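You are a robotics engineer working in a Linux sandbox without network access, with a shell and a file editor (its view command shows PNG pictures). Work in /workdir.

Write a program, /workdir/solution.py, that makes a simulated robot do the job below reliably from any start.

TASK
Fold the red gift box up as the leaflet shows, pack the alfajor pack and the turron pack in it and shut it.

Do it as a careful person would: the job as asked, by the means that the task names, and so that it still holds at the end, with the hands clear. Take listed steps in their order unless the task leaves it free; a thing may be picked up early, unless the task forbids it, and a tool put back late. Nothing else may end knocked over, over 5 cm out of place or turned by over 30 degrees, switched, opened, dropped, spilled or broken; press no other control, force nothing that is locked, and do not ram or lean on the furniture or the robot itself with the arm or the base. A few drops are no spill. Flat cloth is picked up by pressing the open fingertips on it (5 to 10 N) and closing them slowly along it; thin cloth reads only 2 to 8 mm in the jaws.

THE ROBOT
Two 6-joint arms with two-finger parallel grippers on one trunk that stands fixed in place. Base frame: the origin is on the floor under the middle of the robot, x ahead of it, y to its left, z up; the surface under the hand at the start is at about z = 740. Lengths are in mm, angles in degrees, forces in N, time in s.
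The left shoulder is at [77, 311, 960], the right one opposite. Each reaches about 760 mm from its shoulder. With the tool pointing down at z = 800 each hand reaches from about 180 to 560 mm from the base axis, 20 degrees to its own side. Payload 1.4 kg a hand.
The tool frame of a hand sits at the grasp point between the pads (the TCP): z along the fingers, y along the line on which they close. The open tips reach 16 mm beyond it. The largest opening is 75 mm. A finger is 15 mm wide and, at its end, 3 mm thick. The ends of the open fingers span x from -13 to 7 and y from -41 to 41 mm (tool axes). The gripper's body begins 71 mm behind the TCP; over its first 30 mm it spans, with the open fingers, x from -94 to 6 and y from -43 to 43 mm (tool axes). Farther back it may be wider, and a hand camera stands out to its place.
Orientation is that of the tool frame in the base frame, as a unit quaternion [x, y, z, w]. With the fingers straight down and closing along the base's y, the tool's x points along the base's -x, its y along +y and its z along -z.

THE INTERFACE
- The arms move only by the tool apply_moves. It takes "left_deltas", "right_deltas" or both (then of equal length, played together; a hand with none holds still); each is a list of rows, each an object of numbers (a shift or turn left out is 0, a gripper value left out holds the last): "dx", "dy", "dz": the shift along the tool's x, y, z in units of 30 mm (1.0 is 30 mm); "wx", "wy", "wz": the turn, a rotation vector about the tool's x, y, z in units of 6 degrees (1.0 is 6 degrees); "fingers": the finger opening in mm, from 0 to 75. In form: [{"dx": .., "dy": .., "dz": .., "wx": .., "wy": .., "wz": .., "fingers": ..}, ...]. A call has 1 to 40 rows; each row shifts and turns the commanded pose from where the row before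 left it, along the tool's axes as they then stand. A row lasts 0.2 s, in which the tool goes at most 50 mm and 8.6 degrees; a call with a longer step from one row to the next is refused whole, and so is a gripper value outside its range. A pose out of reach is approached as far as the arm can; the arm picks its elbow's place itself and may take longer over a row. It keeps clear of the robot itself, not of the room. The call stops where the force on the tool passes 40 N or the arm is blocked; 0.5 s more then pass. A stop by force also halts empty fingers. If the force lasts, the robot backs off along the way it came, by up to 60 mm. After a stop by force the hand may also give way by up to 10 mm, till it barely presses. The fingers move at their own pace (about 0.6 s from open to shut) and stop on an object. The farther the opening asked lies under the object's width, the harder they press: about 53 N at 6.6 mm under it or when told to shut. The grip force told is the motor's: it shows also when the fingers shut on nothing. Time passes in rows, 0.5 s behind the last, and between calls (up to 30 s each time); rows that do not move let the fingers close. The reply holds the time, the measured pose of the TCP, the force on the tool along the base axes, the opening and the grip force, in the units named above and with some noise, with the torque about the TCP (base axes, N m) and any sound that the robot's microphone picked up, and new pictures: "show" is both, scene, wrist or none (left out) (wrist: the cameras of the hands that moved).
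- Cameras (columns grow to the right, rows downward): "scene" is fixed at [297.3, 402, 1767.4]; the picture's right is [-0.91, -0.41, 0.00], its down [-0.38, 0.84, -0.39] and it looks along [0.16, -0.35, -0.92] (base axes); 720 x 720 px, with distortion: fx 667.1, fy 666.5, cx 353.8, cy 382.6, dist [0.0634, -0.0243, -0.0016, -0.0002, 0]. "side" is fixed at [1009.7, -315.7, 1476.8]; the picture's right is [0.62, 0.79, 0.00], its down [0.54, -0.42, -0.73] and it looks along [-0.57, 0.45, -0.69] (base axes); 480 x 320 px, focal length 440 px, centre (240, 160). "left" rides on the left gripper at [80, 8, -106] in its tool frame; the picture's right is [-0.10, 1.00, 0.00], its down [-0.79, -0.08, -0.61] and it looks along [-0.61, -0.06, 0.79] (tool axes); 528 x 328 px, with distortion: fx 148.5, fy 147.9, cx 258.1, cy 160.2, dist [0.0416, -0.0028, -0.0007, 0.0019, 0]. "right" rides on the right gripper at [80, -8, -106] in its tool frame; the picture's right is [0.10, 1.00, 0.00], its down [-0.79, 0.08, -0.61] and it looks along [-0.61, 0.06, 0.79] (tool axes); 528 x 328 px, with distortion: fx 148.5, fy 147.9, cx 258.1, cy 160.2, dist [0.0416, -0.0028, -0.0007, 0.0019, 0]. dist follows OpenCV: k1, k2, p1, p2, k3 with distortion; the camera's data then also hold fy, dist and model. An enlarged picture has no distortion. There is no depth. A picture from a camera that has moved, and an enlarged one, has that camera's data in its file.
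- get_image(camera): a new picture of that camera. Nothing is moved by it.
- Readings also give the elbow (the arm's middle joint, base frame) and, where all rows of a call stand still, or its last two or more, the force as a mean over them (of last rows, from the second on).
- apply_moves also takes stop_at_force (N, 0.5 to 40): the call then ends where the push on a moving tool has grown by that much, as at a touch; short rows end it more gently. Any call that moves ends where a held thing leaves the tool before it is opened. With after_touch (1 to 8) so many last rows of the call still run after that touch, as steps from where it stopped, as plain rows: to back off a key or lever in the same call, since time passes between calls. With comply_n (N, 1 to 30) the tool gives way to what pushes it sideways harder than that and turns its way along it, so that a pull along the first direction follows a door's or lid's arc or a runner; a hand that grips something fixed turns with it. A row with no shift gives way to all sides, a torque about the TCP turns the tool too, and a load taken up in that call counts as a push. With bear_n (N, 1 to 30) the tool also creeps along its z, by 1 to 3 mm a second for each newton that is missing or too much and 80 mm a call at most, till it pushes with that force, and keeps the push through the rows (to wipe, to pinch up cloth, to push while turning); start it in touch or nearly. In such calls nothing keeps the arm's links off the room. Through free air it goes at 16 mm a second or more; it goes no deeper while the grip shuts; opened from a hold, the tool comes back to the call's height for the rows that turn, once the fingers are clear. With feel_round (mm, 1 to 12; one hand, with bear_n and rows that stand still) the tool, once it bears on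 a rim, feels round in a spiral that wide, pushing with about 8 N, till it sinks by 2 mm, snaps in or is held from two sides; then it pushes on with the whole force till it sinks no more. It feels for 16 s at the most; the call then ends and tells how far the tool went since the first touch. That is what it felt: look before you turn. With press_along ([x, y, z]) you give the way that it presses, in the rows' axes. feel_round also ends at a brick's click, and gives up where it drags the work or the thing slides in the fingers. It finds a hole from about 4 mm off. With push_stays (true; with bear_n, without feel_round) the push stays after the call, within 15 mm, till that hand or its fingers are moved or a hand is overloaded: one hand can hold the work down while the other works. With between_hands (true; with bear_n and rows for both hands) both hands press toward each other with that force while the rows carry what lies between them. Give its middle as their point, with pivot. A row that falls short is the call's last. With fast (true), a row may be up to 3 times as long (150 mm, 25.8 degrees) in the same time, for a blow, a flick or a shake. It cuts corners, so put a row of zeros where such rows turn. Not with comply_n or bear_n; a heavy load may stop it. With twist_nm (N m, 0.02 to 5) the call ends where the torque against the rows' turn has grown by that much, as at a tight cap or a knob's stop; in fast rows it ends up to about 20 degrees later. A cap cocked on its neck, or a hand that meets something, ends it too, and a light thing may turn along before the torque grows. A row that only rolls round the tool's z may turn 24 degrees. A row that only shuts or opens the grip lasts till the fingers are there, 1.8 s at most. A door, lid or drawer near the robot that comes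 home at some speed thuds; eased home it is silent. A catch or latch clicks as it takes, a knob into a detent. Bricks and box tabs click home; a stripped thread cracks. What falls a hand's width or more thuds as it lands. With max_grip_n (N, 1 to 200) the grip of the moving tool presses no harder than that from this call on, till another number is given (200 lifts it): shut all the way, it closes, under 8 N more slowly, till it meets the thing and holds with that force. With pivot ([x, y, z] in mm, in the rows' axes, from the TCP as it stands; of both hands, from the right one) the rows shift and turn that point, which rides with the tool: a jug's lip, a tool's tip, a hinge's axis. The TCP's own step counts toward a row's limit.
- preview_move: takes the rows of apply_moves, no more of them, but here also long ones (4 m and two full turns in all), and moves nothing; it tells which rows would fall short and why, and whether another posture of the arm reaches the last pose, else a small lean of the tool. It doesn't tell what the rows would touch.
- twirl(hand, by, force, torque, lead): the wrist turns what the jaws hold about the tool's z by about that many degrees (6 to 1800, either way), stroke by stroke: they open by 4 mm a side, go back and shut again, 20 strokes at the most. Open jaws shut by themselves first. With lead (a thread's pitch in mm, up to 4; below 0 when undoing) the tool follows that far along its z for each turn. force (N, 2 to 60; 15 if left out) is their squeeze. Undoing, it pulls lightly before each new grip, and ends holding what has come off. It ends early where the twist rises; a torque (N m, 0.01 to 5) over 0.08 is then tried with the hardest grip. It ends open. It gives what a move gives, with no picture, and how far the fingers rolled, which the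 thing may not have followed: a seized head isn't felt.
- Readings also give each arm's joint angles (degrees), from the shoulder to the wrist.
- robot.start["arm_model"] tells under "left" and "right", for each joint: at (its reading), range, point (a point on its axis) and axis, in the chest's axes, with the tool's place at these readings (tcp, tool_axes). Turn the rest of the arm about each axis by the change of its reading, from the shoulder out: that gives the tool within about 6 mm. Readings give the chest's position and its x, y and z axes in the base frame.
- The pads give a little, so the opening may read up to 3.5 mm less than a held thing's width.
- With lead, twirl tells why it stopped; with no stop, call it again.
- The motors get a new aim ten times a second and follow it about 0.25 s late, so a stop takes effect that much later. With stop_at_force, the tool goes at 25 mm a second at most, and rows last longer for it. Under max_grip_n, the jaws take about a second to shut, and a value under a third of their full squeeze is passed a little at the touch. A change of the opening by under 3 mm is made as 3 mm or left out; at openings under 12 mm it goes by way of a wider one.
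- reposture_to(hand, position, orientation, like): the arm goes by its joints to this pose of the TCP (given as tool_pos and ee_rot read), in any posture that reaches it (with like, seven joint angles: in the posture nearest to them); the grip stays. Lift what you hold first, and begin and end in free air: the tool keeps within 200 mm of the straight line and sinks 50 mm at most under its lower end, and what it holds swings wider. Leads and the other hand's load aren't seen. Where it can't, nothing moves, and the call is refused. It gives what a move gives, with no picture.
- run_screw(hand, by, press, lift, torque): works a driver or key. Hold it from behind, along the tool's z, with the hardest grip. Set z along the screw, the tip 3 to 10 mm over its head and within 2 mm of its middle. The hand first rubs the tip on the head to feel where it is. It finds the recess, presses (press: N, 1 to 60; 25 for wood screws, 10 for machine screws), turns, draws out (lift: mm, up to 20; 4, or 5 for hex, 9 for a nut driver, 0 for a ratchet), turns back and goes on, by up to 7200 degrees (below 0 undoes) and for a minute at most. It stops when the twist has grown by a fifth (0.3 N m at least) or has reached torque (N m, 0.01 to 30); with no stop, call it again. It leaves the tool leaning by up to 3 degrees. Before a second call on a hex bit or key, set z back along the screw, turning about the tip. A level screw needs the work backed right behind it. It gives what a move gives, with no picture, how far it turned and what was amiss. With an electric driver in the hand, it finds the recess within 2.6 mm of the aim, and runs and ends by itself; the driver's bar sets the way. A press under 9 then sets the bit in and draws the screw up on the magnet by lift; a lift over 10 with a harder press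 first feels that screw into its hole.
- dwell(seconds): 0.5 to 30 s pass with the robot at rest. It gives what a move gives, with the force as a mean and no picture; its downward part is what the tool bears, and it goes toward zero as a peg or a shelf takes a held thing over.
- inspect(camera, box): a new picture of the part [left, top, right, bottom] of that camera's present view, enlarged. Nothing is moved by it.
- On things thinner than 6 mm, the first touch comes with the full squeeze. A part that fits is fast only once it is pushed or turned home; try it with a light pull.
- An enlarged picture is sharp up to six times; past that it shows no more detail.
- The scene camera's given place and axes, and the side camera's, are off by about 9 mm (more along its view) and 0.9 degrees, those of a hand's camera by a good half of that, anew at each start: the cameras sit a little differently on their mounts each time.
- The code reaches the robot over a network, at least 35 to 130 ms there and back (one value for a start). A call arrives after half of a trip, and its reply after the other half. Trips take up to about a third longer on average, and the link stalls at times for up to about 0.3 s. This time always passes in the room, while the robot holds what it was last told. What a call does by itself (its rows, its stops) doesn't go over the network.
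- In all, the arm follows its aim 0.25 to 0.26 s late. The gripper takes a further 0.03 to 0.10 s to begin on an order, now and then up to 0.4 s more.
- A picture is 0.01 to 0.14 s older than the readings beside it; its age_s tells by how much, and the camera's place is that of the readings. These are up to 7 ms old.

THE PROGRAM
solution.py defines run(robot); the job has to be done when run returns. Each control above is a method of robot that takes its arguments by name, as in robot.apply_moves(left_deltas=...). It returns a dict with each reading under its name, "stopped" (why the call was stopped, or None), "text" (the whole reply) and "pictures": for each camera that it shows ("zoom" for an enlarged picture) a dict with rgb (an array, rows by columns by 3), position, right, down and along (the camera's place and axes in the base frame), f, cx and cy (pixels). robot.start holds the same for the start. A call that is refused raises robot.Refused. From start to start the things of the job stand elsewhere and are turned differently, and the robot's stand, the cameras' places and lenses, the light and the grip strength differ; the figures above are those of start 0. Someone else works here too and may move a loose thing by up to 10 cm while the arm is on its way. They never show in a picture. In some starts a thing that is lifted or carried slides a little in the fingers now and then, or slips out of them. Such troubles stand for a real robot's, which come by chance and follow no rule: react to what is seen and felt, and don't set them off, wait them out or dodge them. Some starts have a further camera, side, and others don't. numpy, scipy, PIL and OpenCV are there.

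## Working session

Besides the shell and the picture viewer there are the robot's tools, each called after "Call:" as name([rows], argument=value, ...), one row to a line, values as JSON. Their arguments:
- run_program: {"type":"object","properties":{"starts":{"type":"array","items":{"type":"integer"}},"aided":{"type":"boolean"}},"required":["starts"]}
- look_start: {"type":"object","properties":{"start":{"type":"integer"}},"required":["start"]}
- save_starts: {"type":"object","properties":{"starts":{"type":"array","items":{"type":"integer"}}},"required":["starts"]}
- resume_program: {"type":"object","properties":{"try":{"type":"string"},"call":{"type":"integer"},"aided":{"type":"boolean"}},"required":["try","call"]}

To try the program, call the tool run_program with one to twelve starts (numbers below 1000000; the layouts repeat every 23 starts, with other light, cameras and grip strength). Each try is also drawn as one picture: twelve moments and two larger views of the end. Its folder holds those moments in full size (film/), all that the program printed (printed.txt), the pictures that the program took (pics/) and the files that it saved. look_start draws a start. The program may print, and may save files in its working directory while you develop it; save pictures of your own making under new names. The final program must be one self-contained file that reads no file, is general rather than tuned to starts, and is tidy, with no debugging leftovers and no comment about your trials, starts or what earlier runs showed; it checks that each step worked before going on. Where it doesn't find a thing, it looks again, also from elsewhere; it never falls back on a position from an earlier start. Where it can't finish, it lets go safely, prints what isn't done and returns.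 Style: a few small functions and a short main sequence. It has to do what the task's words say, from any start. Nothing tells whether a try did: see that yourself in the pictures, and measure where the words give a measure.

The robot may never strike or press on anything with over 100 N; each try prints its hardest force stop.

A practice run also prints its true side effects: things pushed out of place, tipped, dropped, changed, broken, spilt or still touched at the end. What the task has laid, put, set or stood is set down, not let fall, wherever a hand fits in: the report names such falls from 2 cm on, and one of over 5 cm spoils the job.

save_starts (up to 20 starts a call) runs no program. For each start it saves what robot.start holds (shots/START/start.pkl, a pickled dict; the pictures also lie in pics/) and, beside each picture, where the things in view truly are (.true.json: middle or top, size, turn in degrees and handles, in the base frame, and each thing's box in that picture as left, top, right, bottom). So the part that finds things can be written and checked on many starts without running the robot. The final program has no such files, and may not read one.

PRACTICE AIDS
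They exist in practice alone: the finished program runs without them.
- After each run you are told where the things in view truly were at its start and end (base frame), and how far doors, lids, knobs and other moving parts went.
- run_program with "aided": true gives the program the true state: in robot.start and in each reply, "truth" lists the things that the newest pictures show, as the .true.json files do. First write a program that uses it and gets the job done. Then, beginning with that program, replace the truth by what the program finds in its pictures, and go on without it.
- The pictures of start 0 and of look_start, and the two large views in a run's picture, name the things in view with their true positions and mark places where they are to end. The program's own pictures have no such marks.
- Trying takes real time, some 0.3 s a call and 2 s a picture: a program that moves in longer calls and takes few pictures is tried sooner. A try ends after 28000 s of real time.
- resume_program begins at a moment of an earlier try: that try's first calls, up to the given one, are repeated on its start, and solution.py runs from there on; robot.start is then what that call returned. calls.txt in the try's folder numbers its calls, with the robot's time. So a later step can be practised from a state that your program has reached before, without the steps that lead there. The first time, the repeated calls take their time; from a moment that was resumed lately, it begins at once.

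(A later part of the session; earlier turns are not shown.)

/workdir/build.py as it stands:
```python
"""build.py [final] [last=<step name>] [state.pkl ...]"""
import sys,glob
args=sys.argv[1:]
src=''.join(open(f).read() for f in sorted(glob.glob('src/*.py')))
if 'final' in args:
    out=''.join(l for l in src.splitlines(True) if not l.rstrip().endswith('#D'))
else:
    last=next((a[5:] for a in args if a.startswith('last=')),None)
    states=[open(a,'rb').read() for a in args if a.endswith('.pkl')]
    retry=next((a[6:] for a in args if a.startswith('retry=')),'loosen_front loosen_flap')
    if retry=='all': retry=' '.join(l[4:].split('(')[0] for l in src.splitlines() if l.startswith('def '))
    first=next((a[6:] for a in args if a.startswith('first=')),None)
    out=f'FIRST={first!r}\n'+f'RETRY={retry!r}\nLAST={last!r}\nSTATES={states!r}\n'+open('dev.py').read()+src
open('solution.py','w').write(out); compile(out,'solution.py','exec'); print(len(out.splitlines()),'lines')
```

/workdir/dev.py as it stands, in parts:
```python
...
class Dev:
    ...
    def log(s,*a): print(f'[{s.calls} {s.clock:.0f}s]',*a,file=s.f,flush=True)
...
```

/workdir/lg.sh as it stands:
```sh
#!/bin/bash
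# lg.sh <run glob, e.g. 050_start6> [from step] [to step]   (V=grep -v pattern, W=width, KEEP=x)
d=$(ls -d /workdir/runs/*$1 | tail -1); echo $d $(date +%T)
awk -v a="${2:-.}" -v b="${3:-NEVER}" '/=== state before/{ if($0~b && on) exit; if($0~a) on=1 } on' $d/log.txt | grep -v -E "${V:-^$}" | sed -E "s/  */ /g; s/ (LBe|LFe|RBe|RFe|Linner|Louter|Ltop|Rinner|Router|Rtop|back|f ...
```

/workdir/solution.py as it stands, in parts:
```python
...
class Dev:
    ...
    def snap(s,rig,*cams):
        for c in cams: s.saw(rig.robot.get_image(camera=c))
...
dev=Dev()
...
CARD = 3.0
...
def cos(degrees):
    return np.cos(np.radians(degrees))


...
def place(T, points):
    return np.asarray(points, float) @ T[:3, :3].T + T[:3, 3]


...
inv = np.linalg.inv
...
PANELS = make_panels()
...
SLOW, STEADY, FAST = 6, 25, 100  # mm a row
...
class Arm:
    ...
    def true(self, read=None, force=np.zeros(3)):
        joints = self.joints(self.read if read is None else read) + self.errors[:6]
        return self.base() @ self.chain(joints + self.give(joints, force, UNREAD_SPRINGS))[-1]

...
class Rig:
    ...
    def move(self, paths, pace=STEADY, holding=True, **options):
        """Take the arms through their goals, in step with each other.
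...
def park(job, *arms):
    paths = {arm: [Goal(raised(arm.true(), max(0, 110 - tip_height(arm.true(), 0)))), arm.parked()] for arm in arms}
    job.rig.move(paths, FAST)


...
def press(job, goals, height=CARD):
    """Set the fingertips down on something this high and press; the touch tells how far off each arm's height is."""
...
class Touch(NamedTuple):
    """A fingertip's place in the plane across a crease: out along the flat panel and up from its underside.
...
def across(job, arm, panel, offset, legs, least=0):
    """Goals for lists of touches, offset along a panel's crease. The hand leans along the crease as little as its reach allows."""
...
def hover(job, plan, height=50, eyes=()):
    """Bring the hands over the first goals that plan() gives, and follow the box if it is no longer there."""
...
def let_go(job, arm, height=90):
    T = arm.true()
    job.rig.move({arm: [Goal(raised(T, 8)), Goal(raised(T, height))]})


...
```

```bash
cd /workdir && V="scene fit" ./lg.sh 050_start3 loosen_front | head -120
```

```text
/workdir/runs/050_start3 00:59:28
[42 63s] === state before loosen_front call 42
[43 66s] R tip [226.8 -480.9 964.9] off [-3.2 -0.9 -0.1] F [1.2 -0.8 0. ] w 0.0
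[44 68s] L tip [388.2 60.2 772.7] off [4.3 -3.2 1.2] F [0.4 0.3 -0.1] w 75.1
[46 68s] hand fit [400.4 155.2] 4.4 82 {}
[47 70s] L tip [384.4 60.2 749.8] off [1.9 -2.9 2.3] F [-0.7 1. 0.7] w 75.1
[48 71s] L tip [385.1 60.9 740. ] off [2.6 -2.1 -1.5] F [0.4 -0.1 2.8] w 74.8
[48 71s] drop left 0.2
[49 72s] L tip [386.9 59.8 741.6] off [4.4 -3.3 0.1] F [0.9 -2.6 17.4] w 65.9
[50 74s] L tip [387.6 59.5 746.4] off [5.3 -5. 0.4] F [2. -1.4 22.8] w 65.6
[51 77s] L tip [384.1 81. 764. ] off [2.9 1.2 -7.3] F [2.4 -4.1 13.5] w 52.4
[52 77s] truth ([405.0, 184.0, 742.0], 2.0, 0) front=4
[53 79s] L tip [381.6 79.1 792.8] off [0.4 -0.7 -0.5] F [0.8 0.2 -1.5] w 75.1
[54 80s] L tip [379.4 78.7 854. ] off [-2. -0.2 0.9] F [1.1 0.1 -0.9] w 75.1
[54 80s] FAILED loosen_front the front slipped off the fingertip
[55 82s] L tip [378.7 78. 855.3] off [-0.4 -0.6 1.2] F [0.4 0.5 0. ] w 75.1
[55 82s] R tip [222.9 -481.6 964.8] off [-2.4 -1. -0.1] F [0.5 -0.7 0.3] w 15.1
[56 83s] L tip [374.1 125.8 891.9] off [-0.9 0.5 -0.1] F [0.5 0.6 -1.5] w 75.1
[57 85s] L tip [232.9 477.4 963.9] off [2.9 -2.6 -1.1] F [0.5 -0.1 -1. ] w 75.1
[58 86s] R tip [221.3 -480.6 995.7] off [-1.4 0.6 1. ] F [-0.3 1.2 -0.5] w 15.1
[59 87s] R tip [228.5 -480.2 968.9] off [-1.5 -0.2 3.9] F [0. -0.1 -0.2] w 15.1
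[61 89s] R tip [229.3 -480. 967.6] off [-0.7 0. 2.6] F [0.6 -0.4 0.1] w 15.1
[62 91s] L tip [378.5 76.8 769.5] off [-2.3 2.8 -2. ] F [-0.7 0.7 0.3] w 75.1
[63 91s] truth ([404.0, 191.0, 742.0], 2.0, 0) front=4
[64 91s] truth ([404.0, 191.0, 742.0], 2.0, 0) front=4
[64 91s] hand fit [399.6 164. ] 4.1 93 {}
[65 92s] L tip [378.6 74.1 746.1] off [-2.5 2.2 -1.4] F [-0.1 -0.2 0.2] w 75.1
[66 93s] L tip [378.8 73.9 741.1] off [-2.2 2. -0.4] F [-0.1 1.3 7.4] w 74.8
[66 93s] drop left -0.2
[67 99s] L tip [382.1 71.3 742.3] off [1. -0.7 0.8] F [1.2 -3. 19. ] w 59.9
[68 101s] L tip [382.5 70.7 746.1] off [1.6 -2.7 0.2] F [2.5 -2. 23.1] w 59.9
[69 105s] L tip [379.3 88.4 769.1] off [-0.6 -0.3 -2.3] F [0.5 -4.1 16.4] w 59.7
[70 105s] truth ([404.0, 193.0, 741.0], 2.0, 0) front=60
[71 106s] L tip [380.2 89. 792.6] off [0.3 0.3 -0.7] F [0.7 -0.3 -0.8] w 74.8
[72 108s] L tip [380.8 89.8 852.6] off [0.8 0.9 -0.1] F [0.4 0. -0.7] w 74.8
[72 108s] === state before loosen_flap call 72
[73 110s] L tip [380.5 431.7 775.4] off [-0.2 1.7 3.9] F [-0.5 -0.1 0.1] w 67.8
[75 110s] hand fit [396.4 174.4] 3.3 125 {}
[76 111s] L tip [380. 440.5 750.5] off [-1.1 -0.1 3. ] F [-1.5 0. -0.4] w 67.8
[77 112s] L tip [381.2 441. 742.2] off [0.2 0.4 0.7] F [-0.5 -1.1 6.3] w 67.5
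[77 112s] drop left 0.2
[78 115s] L tip [383.1 444.5 741.8] off [2. 3.8 0.3] F [1.3 2.2 18.4] w 46.7
[79 117s] L tip [383.4 444.5 745.1] off [2.3 5.3 -0.5] F [1.8 0.6 23.4] w 45.1
[80 121s] L tip [380.7 428.2 761.1] off [-1.2 2.9 -7.2] F [-0.5 5.8 12.1] w 44.3
[82 123s] L tip [381.7 425. 790.1] off [-0.2 -0.3 -0.2] F [-1. 0.2 0. ] w 67.5
[83 124s] L tip [379.6 423.8 851.9] off [-2.4 -1.2 1.8] F [0.4 -0.1 -0.7] w 67.5
[83 124s] FAILED loosen_flap the flap slipped off the fingertip
[84 126s] L tip [378.6 423.2 853.8] off [-0.9 -0.7 1.8] F [0.6 -0.1 -0.6] w 75.1
[84 126s] R tip [229.1 -479.3 967.8] off [0. 0.3 0.5] F [-0.1 0. -0.1] w 30.0
[85 127s] L tip [377.2 374.9 892.6] off [-4.3 -1. 2. ] F [0.2 0.3 -0.9] w 75.1
[86 129s] L tip [224.3 479.2 965.9] off [-5.7 -0.8 0.9] F [-0.4 2. 0.4] w 75.1
[87 130s] R tip [230. -479.9 996.6] off [0.6 -0.8 -1.2] F [-0.4 1.3 -0.9] w 30.0
[88 131s] R tip [228.6 -481.2 965. ] off [-1.4 -1.2 0. ] F [1.6 -0.3 0.5] w 30.0
[90 133s] L tip [383.9 424.8 773.2] off [1.7 0.1 1.7] F [-0.4 -0.3 0.3] w 67.0
[92 133s] hand fit [395.4 161.5] 3.4 108 {}
[93 135s] L tip [380.1 427. 748.9] off [0.6 -0.8 1.4] F [-0.5 0. 0.3] w 67.0
[94 136s] L tip [379.5 427.5 741.9] off [-0. -0.2 0.4] F [-1.2 -0.3 5.4] w 67.0
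[94 136s] drop left 0.5
[95 139s] L tip [383.2 431. 741.8] off [3.6 3.3 0.3] F [2.6 2.9 20. ] w 47.8
[96 140s] L tip [382.4 430.8 745.7] off [2.8 4.4 0.1] F [1.9 1.7 22.7] w 48.1
[97 145s] L tip [380.8 414. 761.2] off [0.4 1.5 -7.1] F [0.4 4.6 11.6] w 45.6
[99 146s] L tip [380.1 413.8 790.3] off [-0.4 1.3 -0. ] F [0.3 0.4 -0.9] w 67.5
[100 148s] L tip [380.4 414.3 848.2] off [0.3 0.5 -2.2] F [-1.1 1. 0.4] w 67.5
[100 148s] FAILED loosen_flap the flap slipped off the fingertip
[101 149s] L tip [380.8 413.9 847.1] off [0.1 -0.2 -1. ] F [-0.9 0.1 0.6] w 74.5
[101 149s] R tip [228.1 -482.1 965.6] off [0.1 -1.3 0.8] F [0. 0.5 -0.4] w 45.1
[102 150s] L tip [382.1 368.2 884.2] off [-1.7 1.9 0.7] F [0.5 0.7 -1.1] w 74.5
[103 152s] L tip [234.6 479. 959.8] off [4.6 -1. -5.2] F [0.4 0.7 0.2] w 74.5
[104 153s] R tip [227.6 -483. 996.8] off [-0.6 -0.7 1. ] F [-0.5 0. -0.9] w 45.1
[105 154s] R tip [228.6 -479.5 965.6] off [-1.4 0.5 0.6] F [-0.1 0. 0.3] w 45.1
[107 156s] L tip [385. 407. 770.] off [4.1 -6.3 -1.5] F [-1.2 -0.6 -0.2] w 67.5
[109 156s] hand fit [394.8 149.8] 3.5 99 {}
[110 158s] L tip [381.7 411.5 747.1] off [2.9 -4.5 -0.4] F [0.2 -0.2 0.9] w 67.5
[111 159s] L tip [380.7 413.9 741. ] off [1.9 -2.1 -0.5] F [-1. -1.9 6.3] w 67.5
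[111 159s] drop left -0.0
[112 165s] L tip [382.7 419.4 741.6] off [4. 3.3 0.1] F [0.3 2.4 19.4] w 47.2
[113 167s] L tip [383.1 419.6 746. ] off [4.3 4.9 0.4] F [1.9 2.5 24.2] w 47.0
[114 171s] L tip [381.6 403.6 761.3] off [1.9 2.8 -7. ] F [1.2 5.5 12.3] w 44.3
[116 173s] L tip [376. 401.8 788.8] off [-3.6 1. -1.5] F [0. -0.5 -0.2] w 67.2
[117 174s] L tip [374.5 402.6 848.5] off [-1.5 0.7 -0.3] F [-0.7 0.4 -0.4] w 67.2
[117 174s] FAILED loosen_flap the flap slipped off the fingertip
[118 175s] L tip [374.7 402.7 848.2] off [-0. 0.2 -0.3] F [1.2 0.8 -0.7] w 75.1
[118 175s] R tip [227.7 -478.7 965.7] off [-0.7 0.5 0.1] F [-0.1 0.9 -0.8] w 59.9
[119 176s] L tip [377.7 355.6 886.3] off [0.3 0.4 1.4] F [-1.6 0.5 -0.5] w 75.1
[120 178s] L tip [230.2 480.3 969.3] off [0.2 0.3 4.3] F [1.4 0.6 0.1] w 75.1
[121 179s] R tip [228.4 -479.3 995.7] off [0.5 -0.5 -0. ] F [-0.8 -0.3 -0.4] w 59.9
[122 180s] R tip [230.2 -480. 965.7] off [0.2 -0. 0.7] F [0.1 -0.3 0. ] w 59.9
```

```bash
cd /workdir && cat > pin.py <<'E'
import sys,re,glob
for d in sorted(glob.glob(f'runs/{sys.argv[1]}*')):
    L=open(d+'/log.txt').read().split('\n'); on=None
    for i,l in enumerate(L):
        m=re.search(r'state before (\w+)',l)
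        if m: on=m[1] if m[1].startswith('loosen') else None
        if on and 'drop left' in l:
            blk=L[i-1:i+7]
            print(d[5:],on[7:],l.split()[-1],' | '.join(re.sub(r' +',' ',re.search(r'off .*',x)[0][4:]).replace('[ ','[') for x in blk[:5] if 'off [' in x),[re.search(r'(front|flap)=.*',x)[0] for x in blk if 'truth' in x and '=' in x][:1])
E
python3 pin.py 050; grep -h -i "grip" runs/050_start3/calls.txt | head -3; ls runs/050_start3 runs/050_start3/pics | head -70 | tr '\n' ' '
```

```text
050_start0 front 1.4 [-0.8 0.5 1.8] F [-0.3 1.3 8.2] w 74.8 | [0. -1.7 0.1] F [0.1 0.7 19.5] w 64.5 | [2.6 -4.1 0.2] F [2.2 -1.5 24.2] w 62.5 | [-1.3 -1.8 -4.2] F [2. -4.7 16.8] w 61.2 ['front=55']
050_start0 flap -0.5 [-0.3 0.2 -1.8] F [-0.6 -0.1 2.7] w 67.0 | [1.7 2.2 0.2] F [1.8 2.4 19.3] w 57.8 | [0.8 3.7 -0.2] F [0.3 2. 24.7] w 57.2 | [0.2 2.8 -0.7] F [1. 0.7 19.8] w 55.2 ['flap=56']
050_start15 front 6.6 [-1.5 -1.6 7.7] F [-0.8 2.9 16.3] w 74.8 | [-0.6 -8.4 -1. ] F [-0.4 0.7 17.3] w 53.2 | [2.3 -9.4 -6.2] F [1.4 -3.2 13.6] w 53.0 | [-1.7 3.5 -13.7] F [0.7 -4. 10.9] w 52.5 []
050_start15 front 1.7 [-1.4 1.3 -4.6] F [0.3 -0.6 0.7] w 75.0 | [1.7 -1.4 -2.3] F [2.8 -2.6 17.7] w 65.5 | [1.8 -2.8 -3. ] F [1.8 -2. 21.2] w 65.0 | [-1.8 -2. -4.3] F [-1.7 -3.8 18.6] w 61.2 ['front=54']
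050_start15 flap -0.8 [0.1 -0.1 -2.4] F [-0.3 -1.3 6.2] w 67.0 | [1. 1.2 0.1] F [0.3 0.9 20.4] w 59.5 | [1.7 3. -0.4] F [2.8 2.2 24.3] w 59.2 | [0.3 3.8 -1.2] F [0. 3.6 16.7] w 54.8 ['flap=56']
050_start22 front -0.3 [-1.7 3.1 0.6] F [-0.9 1.8 8.2] w 74.8 | [1.8 -2.8 1.3] F [1.3 -2.6 20.6] w 53.5 | [1.7 -4. 1.2] F [2.3 -0.6 22.4] w 52.4 | [-2.9 -0.8 -5.3] F [0.8 -5.1 14.7] w 51.2 []
050_start22 front 0.7 [1.9 -1.3 0.9] F [0.7 -0.4 7.6] w 75.0 | [3.6 -3.6 0.6] F [3.5 -3.8 19. ] w 54.9 | [3.9 -4.5 1.1] F [2.1 -2.4 24.4] w 54.9 | [-2.4 0.7 -6.7] F [0.9 -2.9 14.9] w 51.0 []
050_start22 front -0.9 [-1.9 1.3 -1.1] F [-1.9 2.6 5.5] w 75.0 | [0.9 -2.1 1.5] F [1.2 -1.2 22.7] w 64.7 | [0.8 -3.9 1. ] F [-0.1 -0.9 23.3] w 61.9 | [-4.1 -1.5 -0.8] F [1.9 -6.5 16. ] w 61.3 ['front=55']
050_start22 flap 0.3 [0.6 -0.4 1.3] F [2. -2.6 10.5] w 66.9 | [0.5 1.4 -0.2] F [1.2 0.2 20.2] w 60.2 | [0.8 2.6 -0.7] F [1.8 1.2 24. ] w 59.9 | [-2.1 2.1 -7.1] F [-2.9 5. 11.5] w 44.0 ['flap=3']
050_start22 flap 0.0 [-0.5 2.2 -0.3] F [-0.2 -1.5 6.6] w 66.9 | [1. 4.4 0.1] F [1. 3.7 20. ] w 53.8 | [0.4 6.4 0.1] F [1.9 2.5 26.3] w 53.8 | [-1.9 6.3 -0.5] F [-1.4 3.2 18.2] w 52.9 ['flap=59']
050_start3 front 0.2 [2.6 -2.1 -1.5] F [0.4 -0.1 2.8] w 74.8 | [4.4 -3.3 0.1] F [0.9 -2.6 17.4] w 65.9 | [5.3 -5. 0.4] F [2. -1.4 22.8] w 65.6 | [2.9 1.2 -7.3] F [2.4 -4.1 13.5] w 52.4 ['front=4']
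050_start3 front -0.2 [-2.2 2. -0.4] F [-0.1 1.3 7.4] w 74.8 | [1. -0.7 0.8] F [1.2 -3. 19. ] w 59.9 | [1.6 -2.7 0.2] F [2.5 -2. 23.1] w 59.9 | [-0.6 -0.3 -2.3] F [0.5 -4.1 16.4] w 59.7 ['front=60']
050_start3 flap 0.2 [0.2 0.4 0.7] F [-0.5 -1.1 6.3] w 67.5 | [2. 3.8 0.3] F [1.3 2.2 18.4] w 46.7 | [2.3 5.3 -0.5] F [1.8 0.6 23.4] w 45.1 | [-1.2 2.9 -7.2] F [-0.5 5.8 12.1] w 44.3 []
050_start3 flap 0.5 [-0. -0.2 0.4] F [-1.2 -0.3 5.4] w 67.0 | [3.6 3.3 0.3] F [2.6 2.9 20. ] w 47.8 | [2.8 4.4 0.1] F [1.9 1.7 22.7] w 48.1 | [0.4 1.5 -7.1] F [0.4 4.6 11.6] w 45.6 []
050_start3 flap -0.0 [1.9 -2.1 -0.5] F [-1. -1.9 6.3] w 67.5 | [4. 3.3 0.1] F [0.3 2.4 19.4] w 47.2 | [4.3 4.9 0.4] F [1.9 2.5 24.2] w 47.0 | [1.9 2.8 -7. ] F [1.2 5.5 12.3] w 44.3 []
050_start6 front -0.7 [-0. -0.7 -0.6] F [1.9 -0.2 5. ] w 74.5 | [2. -3.3 1.2] F [2.1 -3.5 21.6] w 53.0 | [1.1 -4.9 0.4] F [1.8 -0.5 24.8] w 52.7 | [-1. -1.1 -5.4] F [0.7 -5.4 14.9] w 51.3 []
050_start6 front -1.8 [-0.5 -0.4 -0.7] F [-1.7 1. 4.9] w 74.5 | [1.7 -2.9 1.6] F [2.8 -2.6 20.9] w 66.6 | [2. -3.6 1.6] F [2.5 -2.5 26.1] w 66.3 | [0.2 -0.7 -5. ] F [1.4 -1.5 16.8] w 51.3 ['front=10']
050_start6 front -1.4 [0.2 0.2 0.6] F [-0.3 1.4 7. ] w 74.8 | [2.6 -1.7 1.7] F [2.6 -2.2 23.7] w 62.2 | [1.4 -3.3 1.3] F [0.8 -1.7 24.7] w 61.5 | [-0.7 -1.5 -1.6] F [2.5 0.7 19. ] w 59.8 ['front=67']
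050_start6 flap 0.8 [1.7 1.8 2. ] F [1.1 -0.4 9. ] w 66.6 | [2.3 3. 0.6] F [1.4 2.1 19. ] w 59.5 | [2.7 4.6 0. ] F [2.6 1.7 20.8] w 56.8 | [0. 5.2 -1.5] F [-0.7 4.7 15.9] w 54.1 ['flap=56']
050_start7 front 0.0 [1.1 -0.1 2.6] F [1.4 0. 9.6] w 74.9 | [1.6 -2.9 -0.3] F [0.3 -1.5 19.2] w 63.1 | [1.8 -4.7 -0.7] F [-0.1 -1.6 23.6] w 62.3 | [-0.9 -1.9 -5. ] F [2.2 -3.8 16.7] w 61.2 ['front=54']
050_start7 flap -2.6 [0.2 -1.8 -2.5] F [0.6 -1.3 3.1] w 66.9 | [1.1 -0. 0.8] F [0.4 0.1 21.3] w 58.1 | [0.2 1.4 0.1] F [1.6 2.3 25.5] w 57.8 | [-0. 2.7 -0.3] F [0.8 0.3 22.1] w 55.5 ['flap=56']
runs/050_start3: calls.txt film film.png log.txt pics printed.txt solution.py state_lay_out.pkl state_learn_arms.pkl state_loosen_flap.pkl state_loosen_front.pkl state_survey.pkl  runs/050_start3/pics: 000_left.json 000_left.png 000_right.json 000_right.png 000_scene.json 000_scene.png 000_side.json 000_side.png 002_scene.json 002_scene.png 004_left.json 004_left.png 006_left.json 006_left.png 009_left.json 009_left.png 011_left.json 011_left.png 013_left.json 013_left.png 015_left.json 015_left.png 018_left.json 018_left.png 020_scene.json 020_scene.png 023_right.json 023_right.png 025_right.json 025_right.png 027_right.json 027_right.png 029_right.json 029_right.png 032_right.json 032_right.png 034_right.json 034_right.png 036_right.json 036_right.png 039_scene.json 039_scene.png 040_scene.json 040_scene.png 042_scene.json 042_scene.png 048_scene.json 048_scene.png 051_scene.json 051_scene.png 052_left.json 052_left.png 059_zoom.json 059_zoom.png 069_scene.json 
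```

```bash
cd /workdir && cp -r src src_050 && cat > x_pinch.py <<'E'

def pinch_test(job, panel, offset, length):
    arm, width = job.rig.left, length + 10
    def tilted(by, fingers, press=27):
        return Touch(-7, CARD, 87.5 + by, (0, -press), fingers, -max(fingers, length) / 2 - 1.2 - 2 * cos(by))
    def plan(bias):
        return across(job, arm, panel, offset, [
            [tilted(bias, width, 6)],
            [tilted(bias, width, 16), tilted(bias, width)],
            [tilted(bias, length - 14)] * 2,
            [tilted(bias + by, length - 14) for by in (0.7, 1.4, 2.2, 3, 5, 7)],
            [tilted(by, length - 14) for by in np.linspace(10, 55, 10)],
            [tilted(7, width), tilted(7, width)._replace(up=15, force=(0, 0))],
            [tilted(55, width), tilted(55, width)._replace(up=25, force=(0, 0))]])
    def tell(what):
        T = inv(job.box) @ arm.true(force=arm.force); w = arm.opening; s = PANELS[panel][2][1]
        tips = place(T, [(1, -w / 2, 16), (1, w / 2, 16)]); tips = tips[np.argsort(s * tips[:, 1])]
        dev.log("PT", panel, what, "w", w, "inner", np.r_[s * (tips[0, 1] - PANELS[panel][1][1]), tips[0, 2]], "outer", np.r_[s * (tips[1, 1] - PANELS[panel][1][1]) - length, tips[1, 2]], "F", arm.force)
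    for bias in (-1.5, 3, 1.5, 0, 0.7):
        hover(job, lambda: {arm: plan(bias)[0][0]}, 20, [arm])
        press(job, {arm: plan(0)[0][0]}, 0)
        _, down, close, lift, bend, off, off2 = plan(bias)
        job.rig.move({arm: down}, SLOW); tell(f"{bias} down")
        job.rig.move({arm: close}, SLOW, max_grip_n=13, holding=False); tell("close")
        job.rig.move({arm: lift}, SLOW, holding=False); tell("lift")
        if bias == 0.7:
            for k in range(0, 10, 2):
                job.rig.move({arm: bend[k:k + 2]}, SLOW, holding=False); tell("bend"); dev.snap(job.rig, "left")
            off = off2
        else: dev.snap(job.rig, "left")
        job.rig.move({arm: off}, max_grip_n=200)
    let_go(job, arm, 60)

def loosen_front(job):
    park(job, job.rig.right)
    pinch_test(job, "front", -25, 65)

def loosen_flap(job):
    pinch_test(job, "flap", 0, 57.4)
E
python3 build.py last=loosen_flap retry=x && cat x_pinch.py >> solution.py
```

```text
1455 lines
```

Call:
run_program(starts=[3,22,6], aided=true)

```text
start 3: the program ran to its end; ended at 66 s after 50 calls; force stops 1, the hardest at 40 N; side effects: sweet box is still touched; picture: runs/051_start3/film.png
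truly, at the start (base frame, mm): red gift box middle [480.0, 198.0, 741.0], turned -34.0 degrees; alfajor pack middle [366.0, -137.0, 758.0], turned -51.0 degrees; red gift box inside top [482.0, 202.0, 743.0], turned -34.0 degrees; turron pack middle [436.0, -81.0, 758.0], turned -51.0 degrees; red gift box left front ear middle [333.0, 188.0, 741.0], turned to -0.0 degrees (shut 90.0, open 0.0); red gift box left outer wall middle [375.0, 268.0, 741.0], turned to -0.0 degrees (shut 90.0, open 0.0); red gift box left wall top middle [345.0, 288.0, 741.0], turned to 0.0 degrees (shut 90.0, open 0.0); red gift box left inner wall middle [316.0, 308.0, 741.0], turned to 0.0 degrees (shut 90.0, open 0.0); sweets board middle [401.0, -109.0, 744.0], turned -51.0 degrees; red gift box front wall middle [429.0, 122.0, 741.0], turned to 0.0 degrees (shut 90.0, open 0.0); red gift box left back ear middle [433.0, 338.0, 741.0], turned to 0.0 degrees (shut 90.0, open 0.0); red gift box back wall middle [531.0, 275.0, 741.0], turned to -0.0 degrees (shut 90.0, open 0.0); red gift box left lid wing middle [493.0, 409.0, 741.0], turned to 0.0 degrees (shut 90.0, open 0.0); red gift box right front ear middle [527.0, 59.0, 741.0], turned to -0.0 degrees (shut 90.0, open 0.0); red gift box right outer wall middle [585.0, 128.0, 741.0], turned to -0.0 degrees (shut 90.0, open 0.0); red gift box lid middle [581.0, 349.0, 741.0], turned to -0.0 degrees (shut 90.0, open 0.0)
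truly, at the end (base frame, mm): red gift box middle [401.0, 180.0, 742.0], turned 1.0 degrees; alfajor pack middle [366.0, -137.0, 758.0], turned -51.0 degrees; red gift box inside top [400.0, 184.0, 743.0], turned 1.0 degrees; turron pack middle [436.0, -81.0, 758.0], turned -51.0 degrees; red gift box front wall middle [403.0, 89.0, 742.0], turned to 0.3 degrees (shut 90.0, open 0.0); red gift box left front ear middle [287.0, 87.0, 742.0], turned to 0.2 degrees (shut 90.0, open 0.0); red gift box right front ear middle [519.0, 93.0, 742.0], turned to 0.0 degrees (shut 90.0, open 0.0); red gift box left outer wall middle [275.0, 177.0, 742.0], turned to 0.1 degrees (shut 90.0, open 0.0); red gift box left wall top middle [239.0, 176.0, 742.0], turned to -0.0 degrees (shut 90.0, open 0.0); red gift box right outer wall middle [527.0, 183.0, 742.0], turned to 0.0 degrees (shut 90.0, open 0.0); red gift box back wall middle [398.0, 272.0, 742.0], turned to -0.0 degrees (shut 90.0, open 0.0); sweets board middle [401.0, -109.0, 744.0], turned -51.0 degrees; red gift box left inner wall middle [204.0, 175.0, 742.0], turned to 0.0 degrees (shut 90.0, open 0.0); red gift box right wall top middle [562.0, 184.0, 742.0], turned to -0.0 degrees (shut 90.0, open 0.0); red gift box left back ear middle [282.0, 267.0, 742.0], turned to 0.1 degrees (shut 90.0, open 0.0); red gift box right back ear middle [514.0, 273.0, 742.0], turned to 0.1 degrees (shut 90.0, open 0.0)
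truly, parts that move: red gift box left front ear turns from 90 (shut) to 0 (open) degrees: -0 at the start, -0 to 0.2 on the way, 0.2 at the end; red gift box left outer wall turns from 90 (shut) to 0 (open) degrees: -0 at the start, -0 to 0.1 on the way, 0.1 at the end; red gift box left wall top turns from 90 (shut) to 0 (open) degrees: 0 at the start, 0 to 0 on the way, -0 at the end; red gift box left inner wall turns from 90 (shut) to 0 (open) degrees: 0 at the start, 0 to 0 on the way, 0 at the end; red gift box front wall turns from 90 (shut) to 0 (open) degrees: 0 at the start, 0 to 0.3 on the way, 0.3 at the end; red gift box left back ear turns from 90 (shut) to 0 (open) degrees: 0 at the start, 0 to 0.1 on the way, 0.1 at the end; red gift box back wall turns from 90 (shut) to 0 (open) degrees: -0 at the start, -0 to -0 on the way, -0 at the end; red gift box left lid wing turns from 90 (shut) to 0 (open) degrees: 0 at the start, 0 to 0.1 on the way, 0.1 at the end
Stopped while loosen_front: a move was cut short: stopped in row 3 (left hand): the force on the tool passed its limit at 40 N (the readings are from after the stop); the commanded pose is now the measured one. Not done: loosen_front, loosen_flap.

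start 22: the program ran to its end; ended at 168 s after 170 calls; force stops 0; side effects: none; picture: runs/051_start22/film.png
truly, at the start (base frame, mm): red gift box middle [393.0, 79.0, 741.0], turned -51.0 degrees; alfajor pack middle [373.0, -326.0, 758.0], turned -20.0 degrees; red gift box inside top [396.0, 82.0, 743.0], turned -51.0 degrees; turron pack middle [403.0, -242.0, 758.0], turned -20.0 degrees; red gift box left front ear middle [250.0, 112.0, 741.0], turned to -0.0 degrees (shut 90.0, open 0.0); sweets board middle [388.0, -284.0, 744.0], turned -20.0 degrees; red gift box front wall middle [323.0, 21.0, 741.0], turned to 0.0 degrees (shut 90.0, open 0.0); red gift box left outer wall middle [314.0, 177.0, 741.0], turned to -0.0 degrees (shut 90.0, open 0.0); red gift box left wall top middle [291.0, 204.0, 741.0], turned to 0.0 degrees (shut 90.0, open 0.0); red gift box left inner wall middle [269.0, 232.0, 741.0], turned to 0.0 degrees (shut 90.0, open 0.0); red gift box right front ear middle [397.0, -68.0, 741.0], turned to -0.0 degrees (shut 90.0, open 0.0); red gift box left back ear middle [390.0, 226.0, 741.0], turned to 0.0 degrees (shut 90.0, open 0.0); red gift box back wall middle [464.0, 137.0, 741.0], turned to -0.0 degrees (shut 90.0, open 0.0); red gift box right outer wall middle [473.0, -18.0, 741.0], turned to -0.0 degrees (shut 90.0, open 0.0); red gift box right wall top middle [496.0, -46.0, 741.0], turned to 0.0 degrees (shut 90.0, open 0.0); red gift box right inner wall middle [518.0, -73.0, 741.0], turned to 0.0 degrees (shut 90.0, open 0.0)
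truly, at the end (base frame, mm): red gift box middle [385.0, 69.0, 742.0], turned 9.0 degrees; alfajor pack middle [373.0, -326.0, 758.0], turned -20.0 degrees; red gift box inside top [385.0, 73.0, 743.0], turned 9.0 degrees; turron pack middle [403.0, -242.0, 758.0], turned -20.0 degrees; red gift box tuck flap middle [345.0, 331.0, 753.0], turned to 23.6 degrees (shut 90.0, open 0.0); red gift box lid middle [358.0, 248.0, 742.0], turned to 0.0 degrees (shut 90.0, open 0.0); red gift box left lid wing middle [253.0, 233.0, 742.0], turned to 0.2 degrees (shut 90.0, open 0.0); red gift box right lid wing middle [462.0, 265.0, 742.0], turned to 0.3 degrees (shut 90.0, open 0.0); red gift box back wall middle [371.0, 159.0, 742.0], turned to -0.0 degrees (shut 90.0, open 0.0); red gift box left back ear middle [257.0, 140.0, 742.0], turned to 0.2 degrees (shut 90.0, open 0.0); red gift box right back ear middle [486.0, 176.0, 742.0], turned to 0.2 degrees (shut 90.0, open 0.0); red gift box left outer wall middle [261.0, 50.0, 742.0], turned to 0.0 degrees (shut 90.0, open 0.0); red gift box right outer wall middle [510.0, 88.0, 742.0], turned to 0.0 degrees (shut 90.0, open 0.0); red gift box left wall top middle [225.0, 44.0, 742.0], turned to -0.0 degrees (shut 90.0, open 0.0); red gift box right wall top middle [545.0, 93.0, 742.0], turned to -0.0 degrees (shut 90.0, open 0.0); red gift box left inner wall middle [190.0, 39.0, 742.0], turned to 0.0 degrees (shut 90.0, open 0.0)
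truly, parts that move: red gift box left front ear turns from 90 (shut) to 0 (open) degrees: -0 at the start, -0 to 0.2 on the way, 0.2 at the end; red gift box front wall turns from 90 (shut) to 0 (open) degrees: 0 at the start, 0 to 25.4 on the way, 11.3 at the end; red gift box left outer wall turns from 90 (shut) to 0 (open) degrees: -0 at the start, -0 to 0.4 on the way, 0 at the end; red gift box left wall top turns from 90 (shut) to 0 (open) degrees: 0 at the start, 0 to 0 on the way, -0 at the end; red gift box left inner wall turns from 90 (shut) to 0 (open) degrees: 0 at the start, 0 to 0 on the way, 0 at the end; red gift box right front ear turns from 90 (shut) to 0 (open) degrees: -0 at the start, -0 to 0.1 on the way, 0.1 at the end; red gift box left back ear turns from 90 (shut) to 0 (open) degrees: 0 at the start, 0 to 0.2 on the way, 0.2 at the end; red gift box back wall turns from 90 (shut) to 0 (open) degrees: -0 at the start, -0.1 to -0 on the way, -0 at the end

start 6: the program ran to its end; ended at 82 s after 64 calls; force stops 1, the hardest at 40 N; side effects: none; picture: runs/051_start6/film.png
truly, at the start (base frame, mm): red gift box middle [442.0, 113.0, 741.0], turned -122.0 degrees; alfajor pack middle [537.0, -306.0, 758.0], turned 93.0 degrees; red gift box inside top [445.0, 111.0, 743.0], turned -122.0 degrees; turron pack middle [447.0, -311.0, 758.0], turned 93.0 degrees; red gift box left front ear middle [427.0, 260.0, 741.0], turned to -0.0 degrees (shut 90.0, open 0.0); sweets board middle [492.0, -308.0, 744.0], turned 93.0 degrees; red gift box front wall middle [365.0, 161.0, 741.0], turned to 0.0 degrees (shut 90.0, open 0.0); red gift box left inner wall middle [546.0, 281.0, 741.0], turned to 0.0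 degrees (shut 90.0, open 0.0); red gift box left wall top middle [528.0, 251.0, 741.0], turned to 0.0 degrees (shut 90.0, open 0.0); red gift box left outer wall middle [509.0, 220.0, 741.0], turned to -0.0 degrees (shut 90.0, open 0.0)
truly, at the end (base frame, mm): red gift box middle [401.0, 110.0, 742.0], turned 7.0 degrees; alfajor pack middle [537.0, -306.0, 758.0], turned 93.0 degrees; red gift box inside top [401.0, 114.0, 743.0], turned 7.0 degrees; turron pack middle [447.0, -311.0, 758.0], turned 93.0 degrees; red gift box front wall middle [413.0, 20.0, 742.0], turned to 0.3 degrees (shut 90.0, open 0.0); red gift box left front ear middle [298.0, 6.0, 742.0], turned to 0.3 degrees (shut 90.0, open 0.0); red gift box left outer wall middle [277.0, 94.0, 742.0], turned to -0.0 degrees (shut 90.0, open 0.0); red gift box right front ear middle [528.0, 36.0, 742.0], turned to 0.1 degrees (shut 90.0, open 0.0); red gift box left wall top middle [241.0, 89.0, 742.0], turned to 0.0 degrees (shut 90.0, open 0.0); red gift box right outer wall middle [526.0, 127.0, 742.0], turned to 0.0 degrees (shut 90.0, open 0.0); red gift box back wall middle [390.0, 201.0, 742.0], turned to -0.0 degrees (shut 90.0, open 0.0); red gift box left inner wall middle [206.0, 85.0, 741.0], turned to -0.0 degrees (shut 90.0, open 0.0); red gift box left back ear middle [274.0, 185.0, 742.0], turned to 0.3 degrees (shut 90.0, open 0.0); red gift box right wall top middle [562.0, 132.0, 742.0], turned to 0.3 degrees (shut 90.0, open 0.0); red gift box right back ear middle [505.0, 215.0, 742.0], turned to 0.2 degrees (shut 90.0, open 0.0); red gift box right inner wall middle [597.0, 136.0, 742.0], turned to 0.1 degrees (shut 90.0, open 0.0)
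truly, parts that move: red gift box left front ear turns from 90 (shut) to 0 (open) degrees: -0 at the start, -0 to 0.3 on the way, 0.3 at the end; red gift box front wall turns from 90 (shut) to 0 (open) degrees: 0 at the start, 0 to 0.3 on the way, 0.3 at the end; red gift box left inner wall turns from 90 (shut) to 0 (open) degrees: 0 at the start, 0 to 0 on the way, -0 at the end; red gift box left wall top turns from 90 (shut) to 0 (open) degrees: 0 at the start, 0 to 0.2 on the way, 0 at the end; red gift box left outer wall turns from 90 (shut) to 0 (open) degrees: -0 at the start, -0 to -0 on the way, -0 at the end; red gift box right outer wall turns from 90 (shut) to 0 (open) degrees: -0 at the start, -0 to 0.1 on the way, 0 at the end; red gift box right front ear turns from 90 (shut) to 0 (open) degrees: -0 at the start, -0 to 0.2 on the way, 0.1 at the end; red gift box back wall turns from 90 (shut) to 0 (open) degrees: -0 at the start, -0 to -0 on the way, -0 at the end
Stopped while loosen_front: a move was cut short: stopped in row 3 (left hand): the force on the tool passed its limit at 40 N (the readings are from after the stop); the commanded pose is now the measured one. Not done: loosen_front, loosen_flap.
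```

```bash
cd /workdir && for s in 3 22 6; do ./lg.sh 051_start$s loosen_front | grep -E "PT|truth|FAIL|!!" | sed -E 's/^\[[0-9]+ [0-9]+s\] //; s/PT (front|flap) //; s/truth \(.*\)/T/; s/ F .* ([0-9.]+) ?\]/ F\1/; s/inner/i/; s/outer/o/' | tr '\n' '|' | sed -E 's/\|([-0-9.]+ down)/\n\1/g; s/\|bend/\n    bend/g'; echo; echo; done
```

```text
-1.5 down w 74.5 i [1.7 2.5] o [11.1 0.1] F27.2|!! stopped in row 3 (left hand): the force on the tool passed its limit at 40 N (the readings are from after the stop); the commanded pose is now the measured one|FAILED loosen_front a move was cut short: stopped in row 3 (left hand): the force on the tool passed its limit at 40 N (the readings are from after the stop); the commanded pose is now the measured one|

-1.5 down w 74.2 i [-4.8 4.8] o [4.2 0.2] F29.7|close w 61.9 i [5.3 2.5] o [2.2 0.7] F29.2|lift w 61.9 i [4.1 2.9] o [0.8 7.8] F28.2|T front=6
3 down w 74.8 i [-2.7 2. ] o [7.1 2.8] F25.5|close w 56.6 i [-2.1 1.9] o [-10.5 2.3] F24.4|lift w 51.5 i [-0.2 2.1] o [-14. 8.2] F26.
1.5 down w 75.0 i [-0.8 3.4] o [9.2 2.8] F27.|close w 66.6 i [-2. 2.6] o [-0.4 1.9] F27.4|lift w 66.4 i [-1.9 3.4] o [-1. 10.9] F27.7|T front=8
0 down w 74.5 i [-5.4 3.8] o [4.1 1.1] F29.1|close w 68.9 i [-3. 2.9] o [0.8 1. ] F29.2|lift w 68.6 i [-4.1 3.2] o [-0.8 9.1] F26.8|T front=7
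0.7 down w 74.5 i [0.1 2.5] o [9.6 1.2] F26.4|close w 65.5 i [-1. 2.3] o [-0.5 1. ] F26.1|lift w 65.2 i [-2.1 2.1] o [-2.2 8.6] F27.7
    bend w 65.0 i [-2.3 2.1] o [-3.9 16.5] F24.5|T front=15
    bend w 64.4 i [-3.1 2.8] o [-8.7 27.7] F24.7|T front=25
    bend w 52.4 i [-0.9 3.4] o [-21.8 31.6] F20.1|T front=11
    bend w 52.1 i [-2.8 3.6] o [-29.3 38.8] F18.1|T front=11
    bend w 52.1 i [-4.3 3.8] o [-37. 44.6] F16.2|T front=11
-1.5 down w 66.1 i [-2.8 2.8] o [5.8 -0.6] F29.2|close w 58.0 i [2.9 1.6] o [3.4 -0.3] F28.|lift w 57.7 i [3.2 2.1] o [3.3 6.9] F26.1|T flap=7|T |T 
3 down w 67.5 i [-1.5 1.9] o [8.6 3.2] F24.3|close w 59.4 i [-1.7 1.8] o [0.3 2.9] F23.4|lift w 59.1 i [-1.6 2. ] o [-0.5 10.2] F26.|T flap=9
1.5 down w 66.9 i [-3.9 1.8] o [5.6 0.6] F25.3|close w 61.3 i [-4.1 1.7] o [-0.2 1. ] F25.5|lift w 61.3 i [-3.9 2. ] o [-0.3 8.1] F24.6|T flap=8
0 down w 66.9 i [-1.9 1.6] o [7.6 -0.3] F23.3|close w 61.0 i [-0.9 1.5] o [2.7 0. ] F23.3|lift w 60.8 i [-0.9 1.7] o [2.2 7.4] F26.2|T flap=8
0.7 down w 67.8 i [-3.2 2. ] o [7.2 0.3] F24.1|close w 61.3 i [-2.9 1.5] o [1. 0.5] F26.9|lift w 61.0 i [-2.9 1.9] o [0.4 8.3] F25.
    bend w 60.8 i [-2.8 2.3] o [-1. 16.] F22.|T flap=16
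    bend w 59.6 i [-2.9 2.6] o [-5.5 26.1] F20.6|T flap=27
    bend w 54.9 i [0.1 4. ] o [-11.4 34.1] F21.3|T flap=35
    bend w 54.9 i [-0.1 4.4] o [-17.5 42. ] F18.4|T flap=45
    bend w 54.9 i [-0.5 4.7] o [-25.2 48.9] F18.9|T flap=55|

-1.5 down w 74.5 i [-2.1 2.9] o [7.3 -0.4] F30.|!! stopped in row 3 (left hand): the force on the tool passed its limit at 40 N (the readings are from after the stop); the commanded pose is now the measured one|FAILED loosen_front a move was cut short: stopped in row 3 (left hand): the force on the tool passed its limit at 40 N (the readings are from after the stop); the commanded pose is now the measured one|
```

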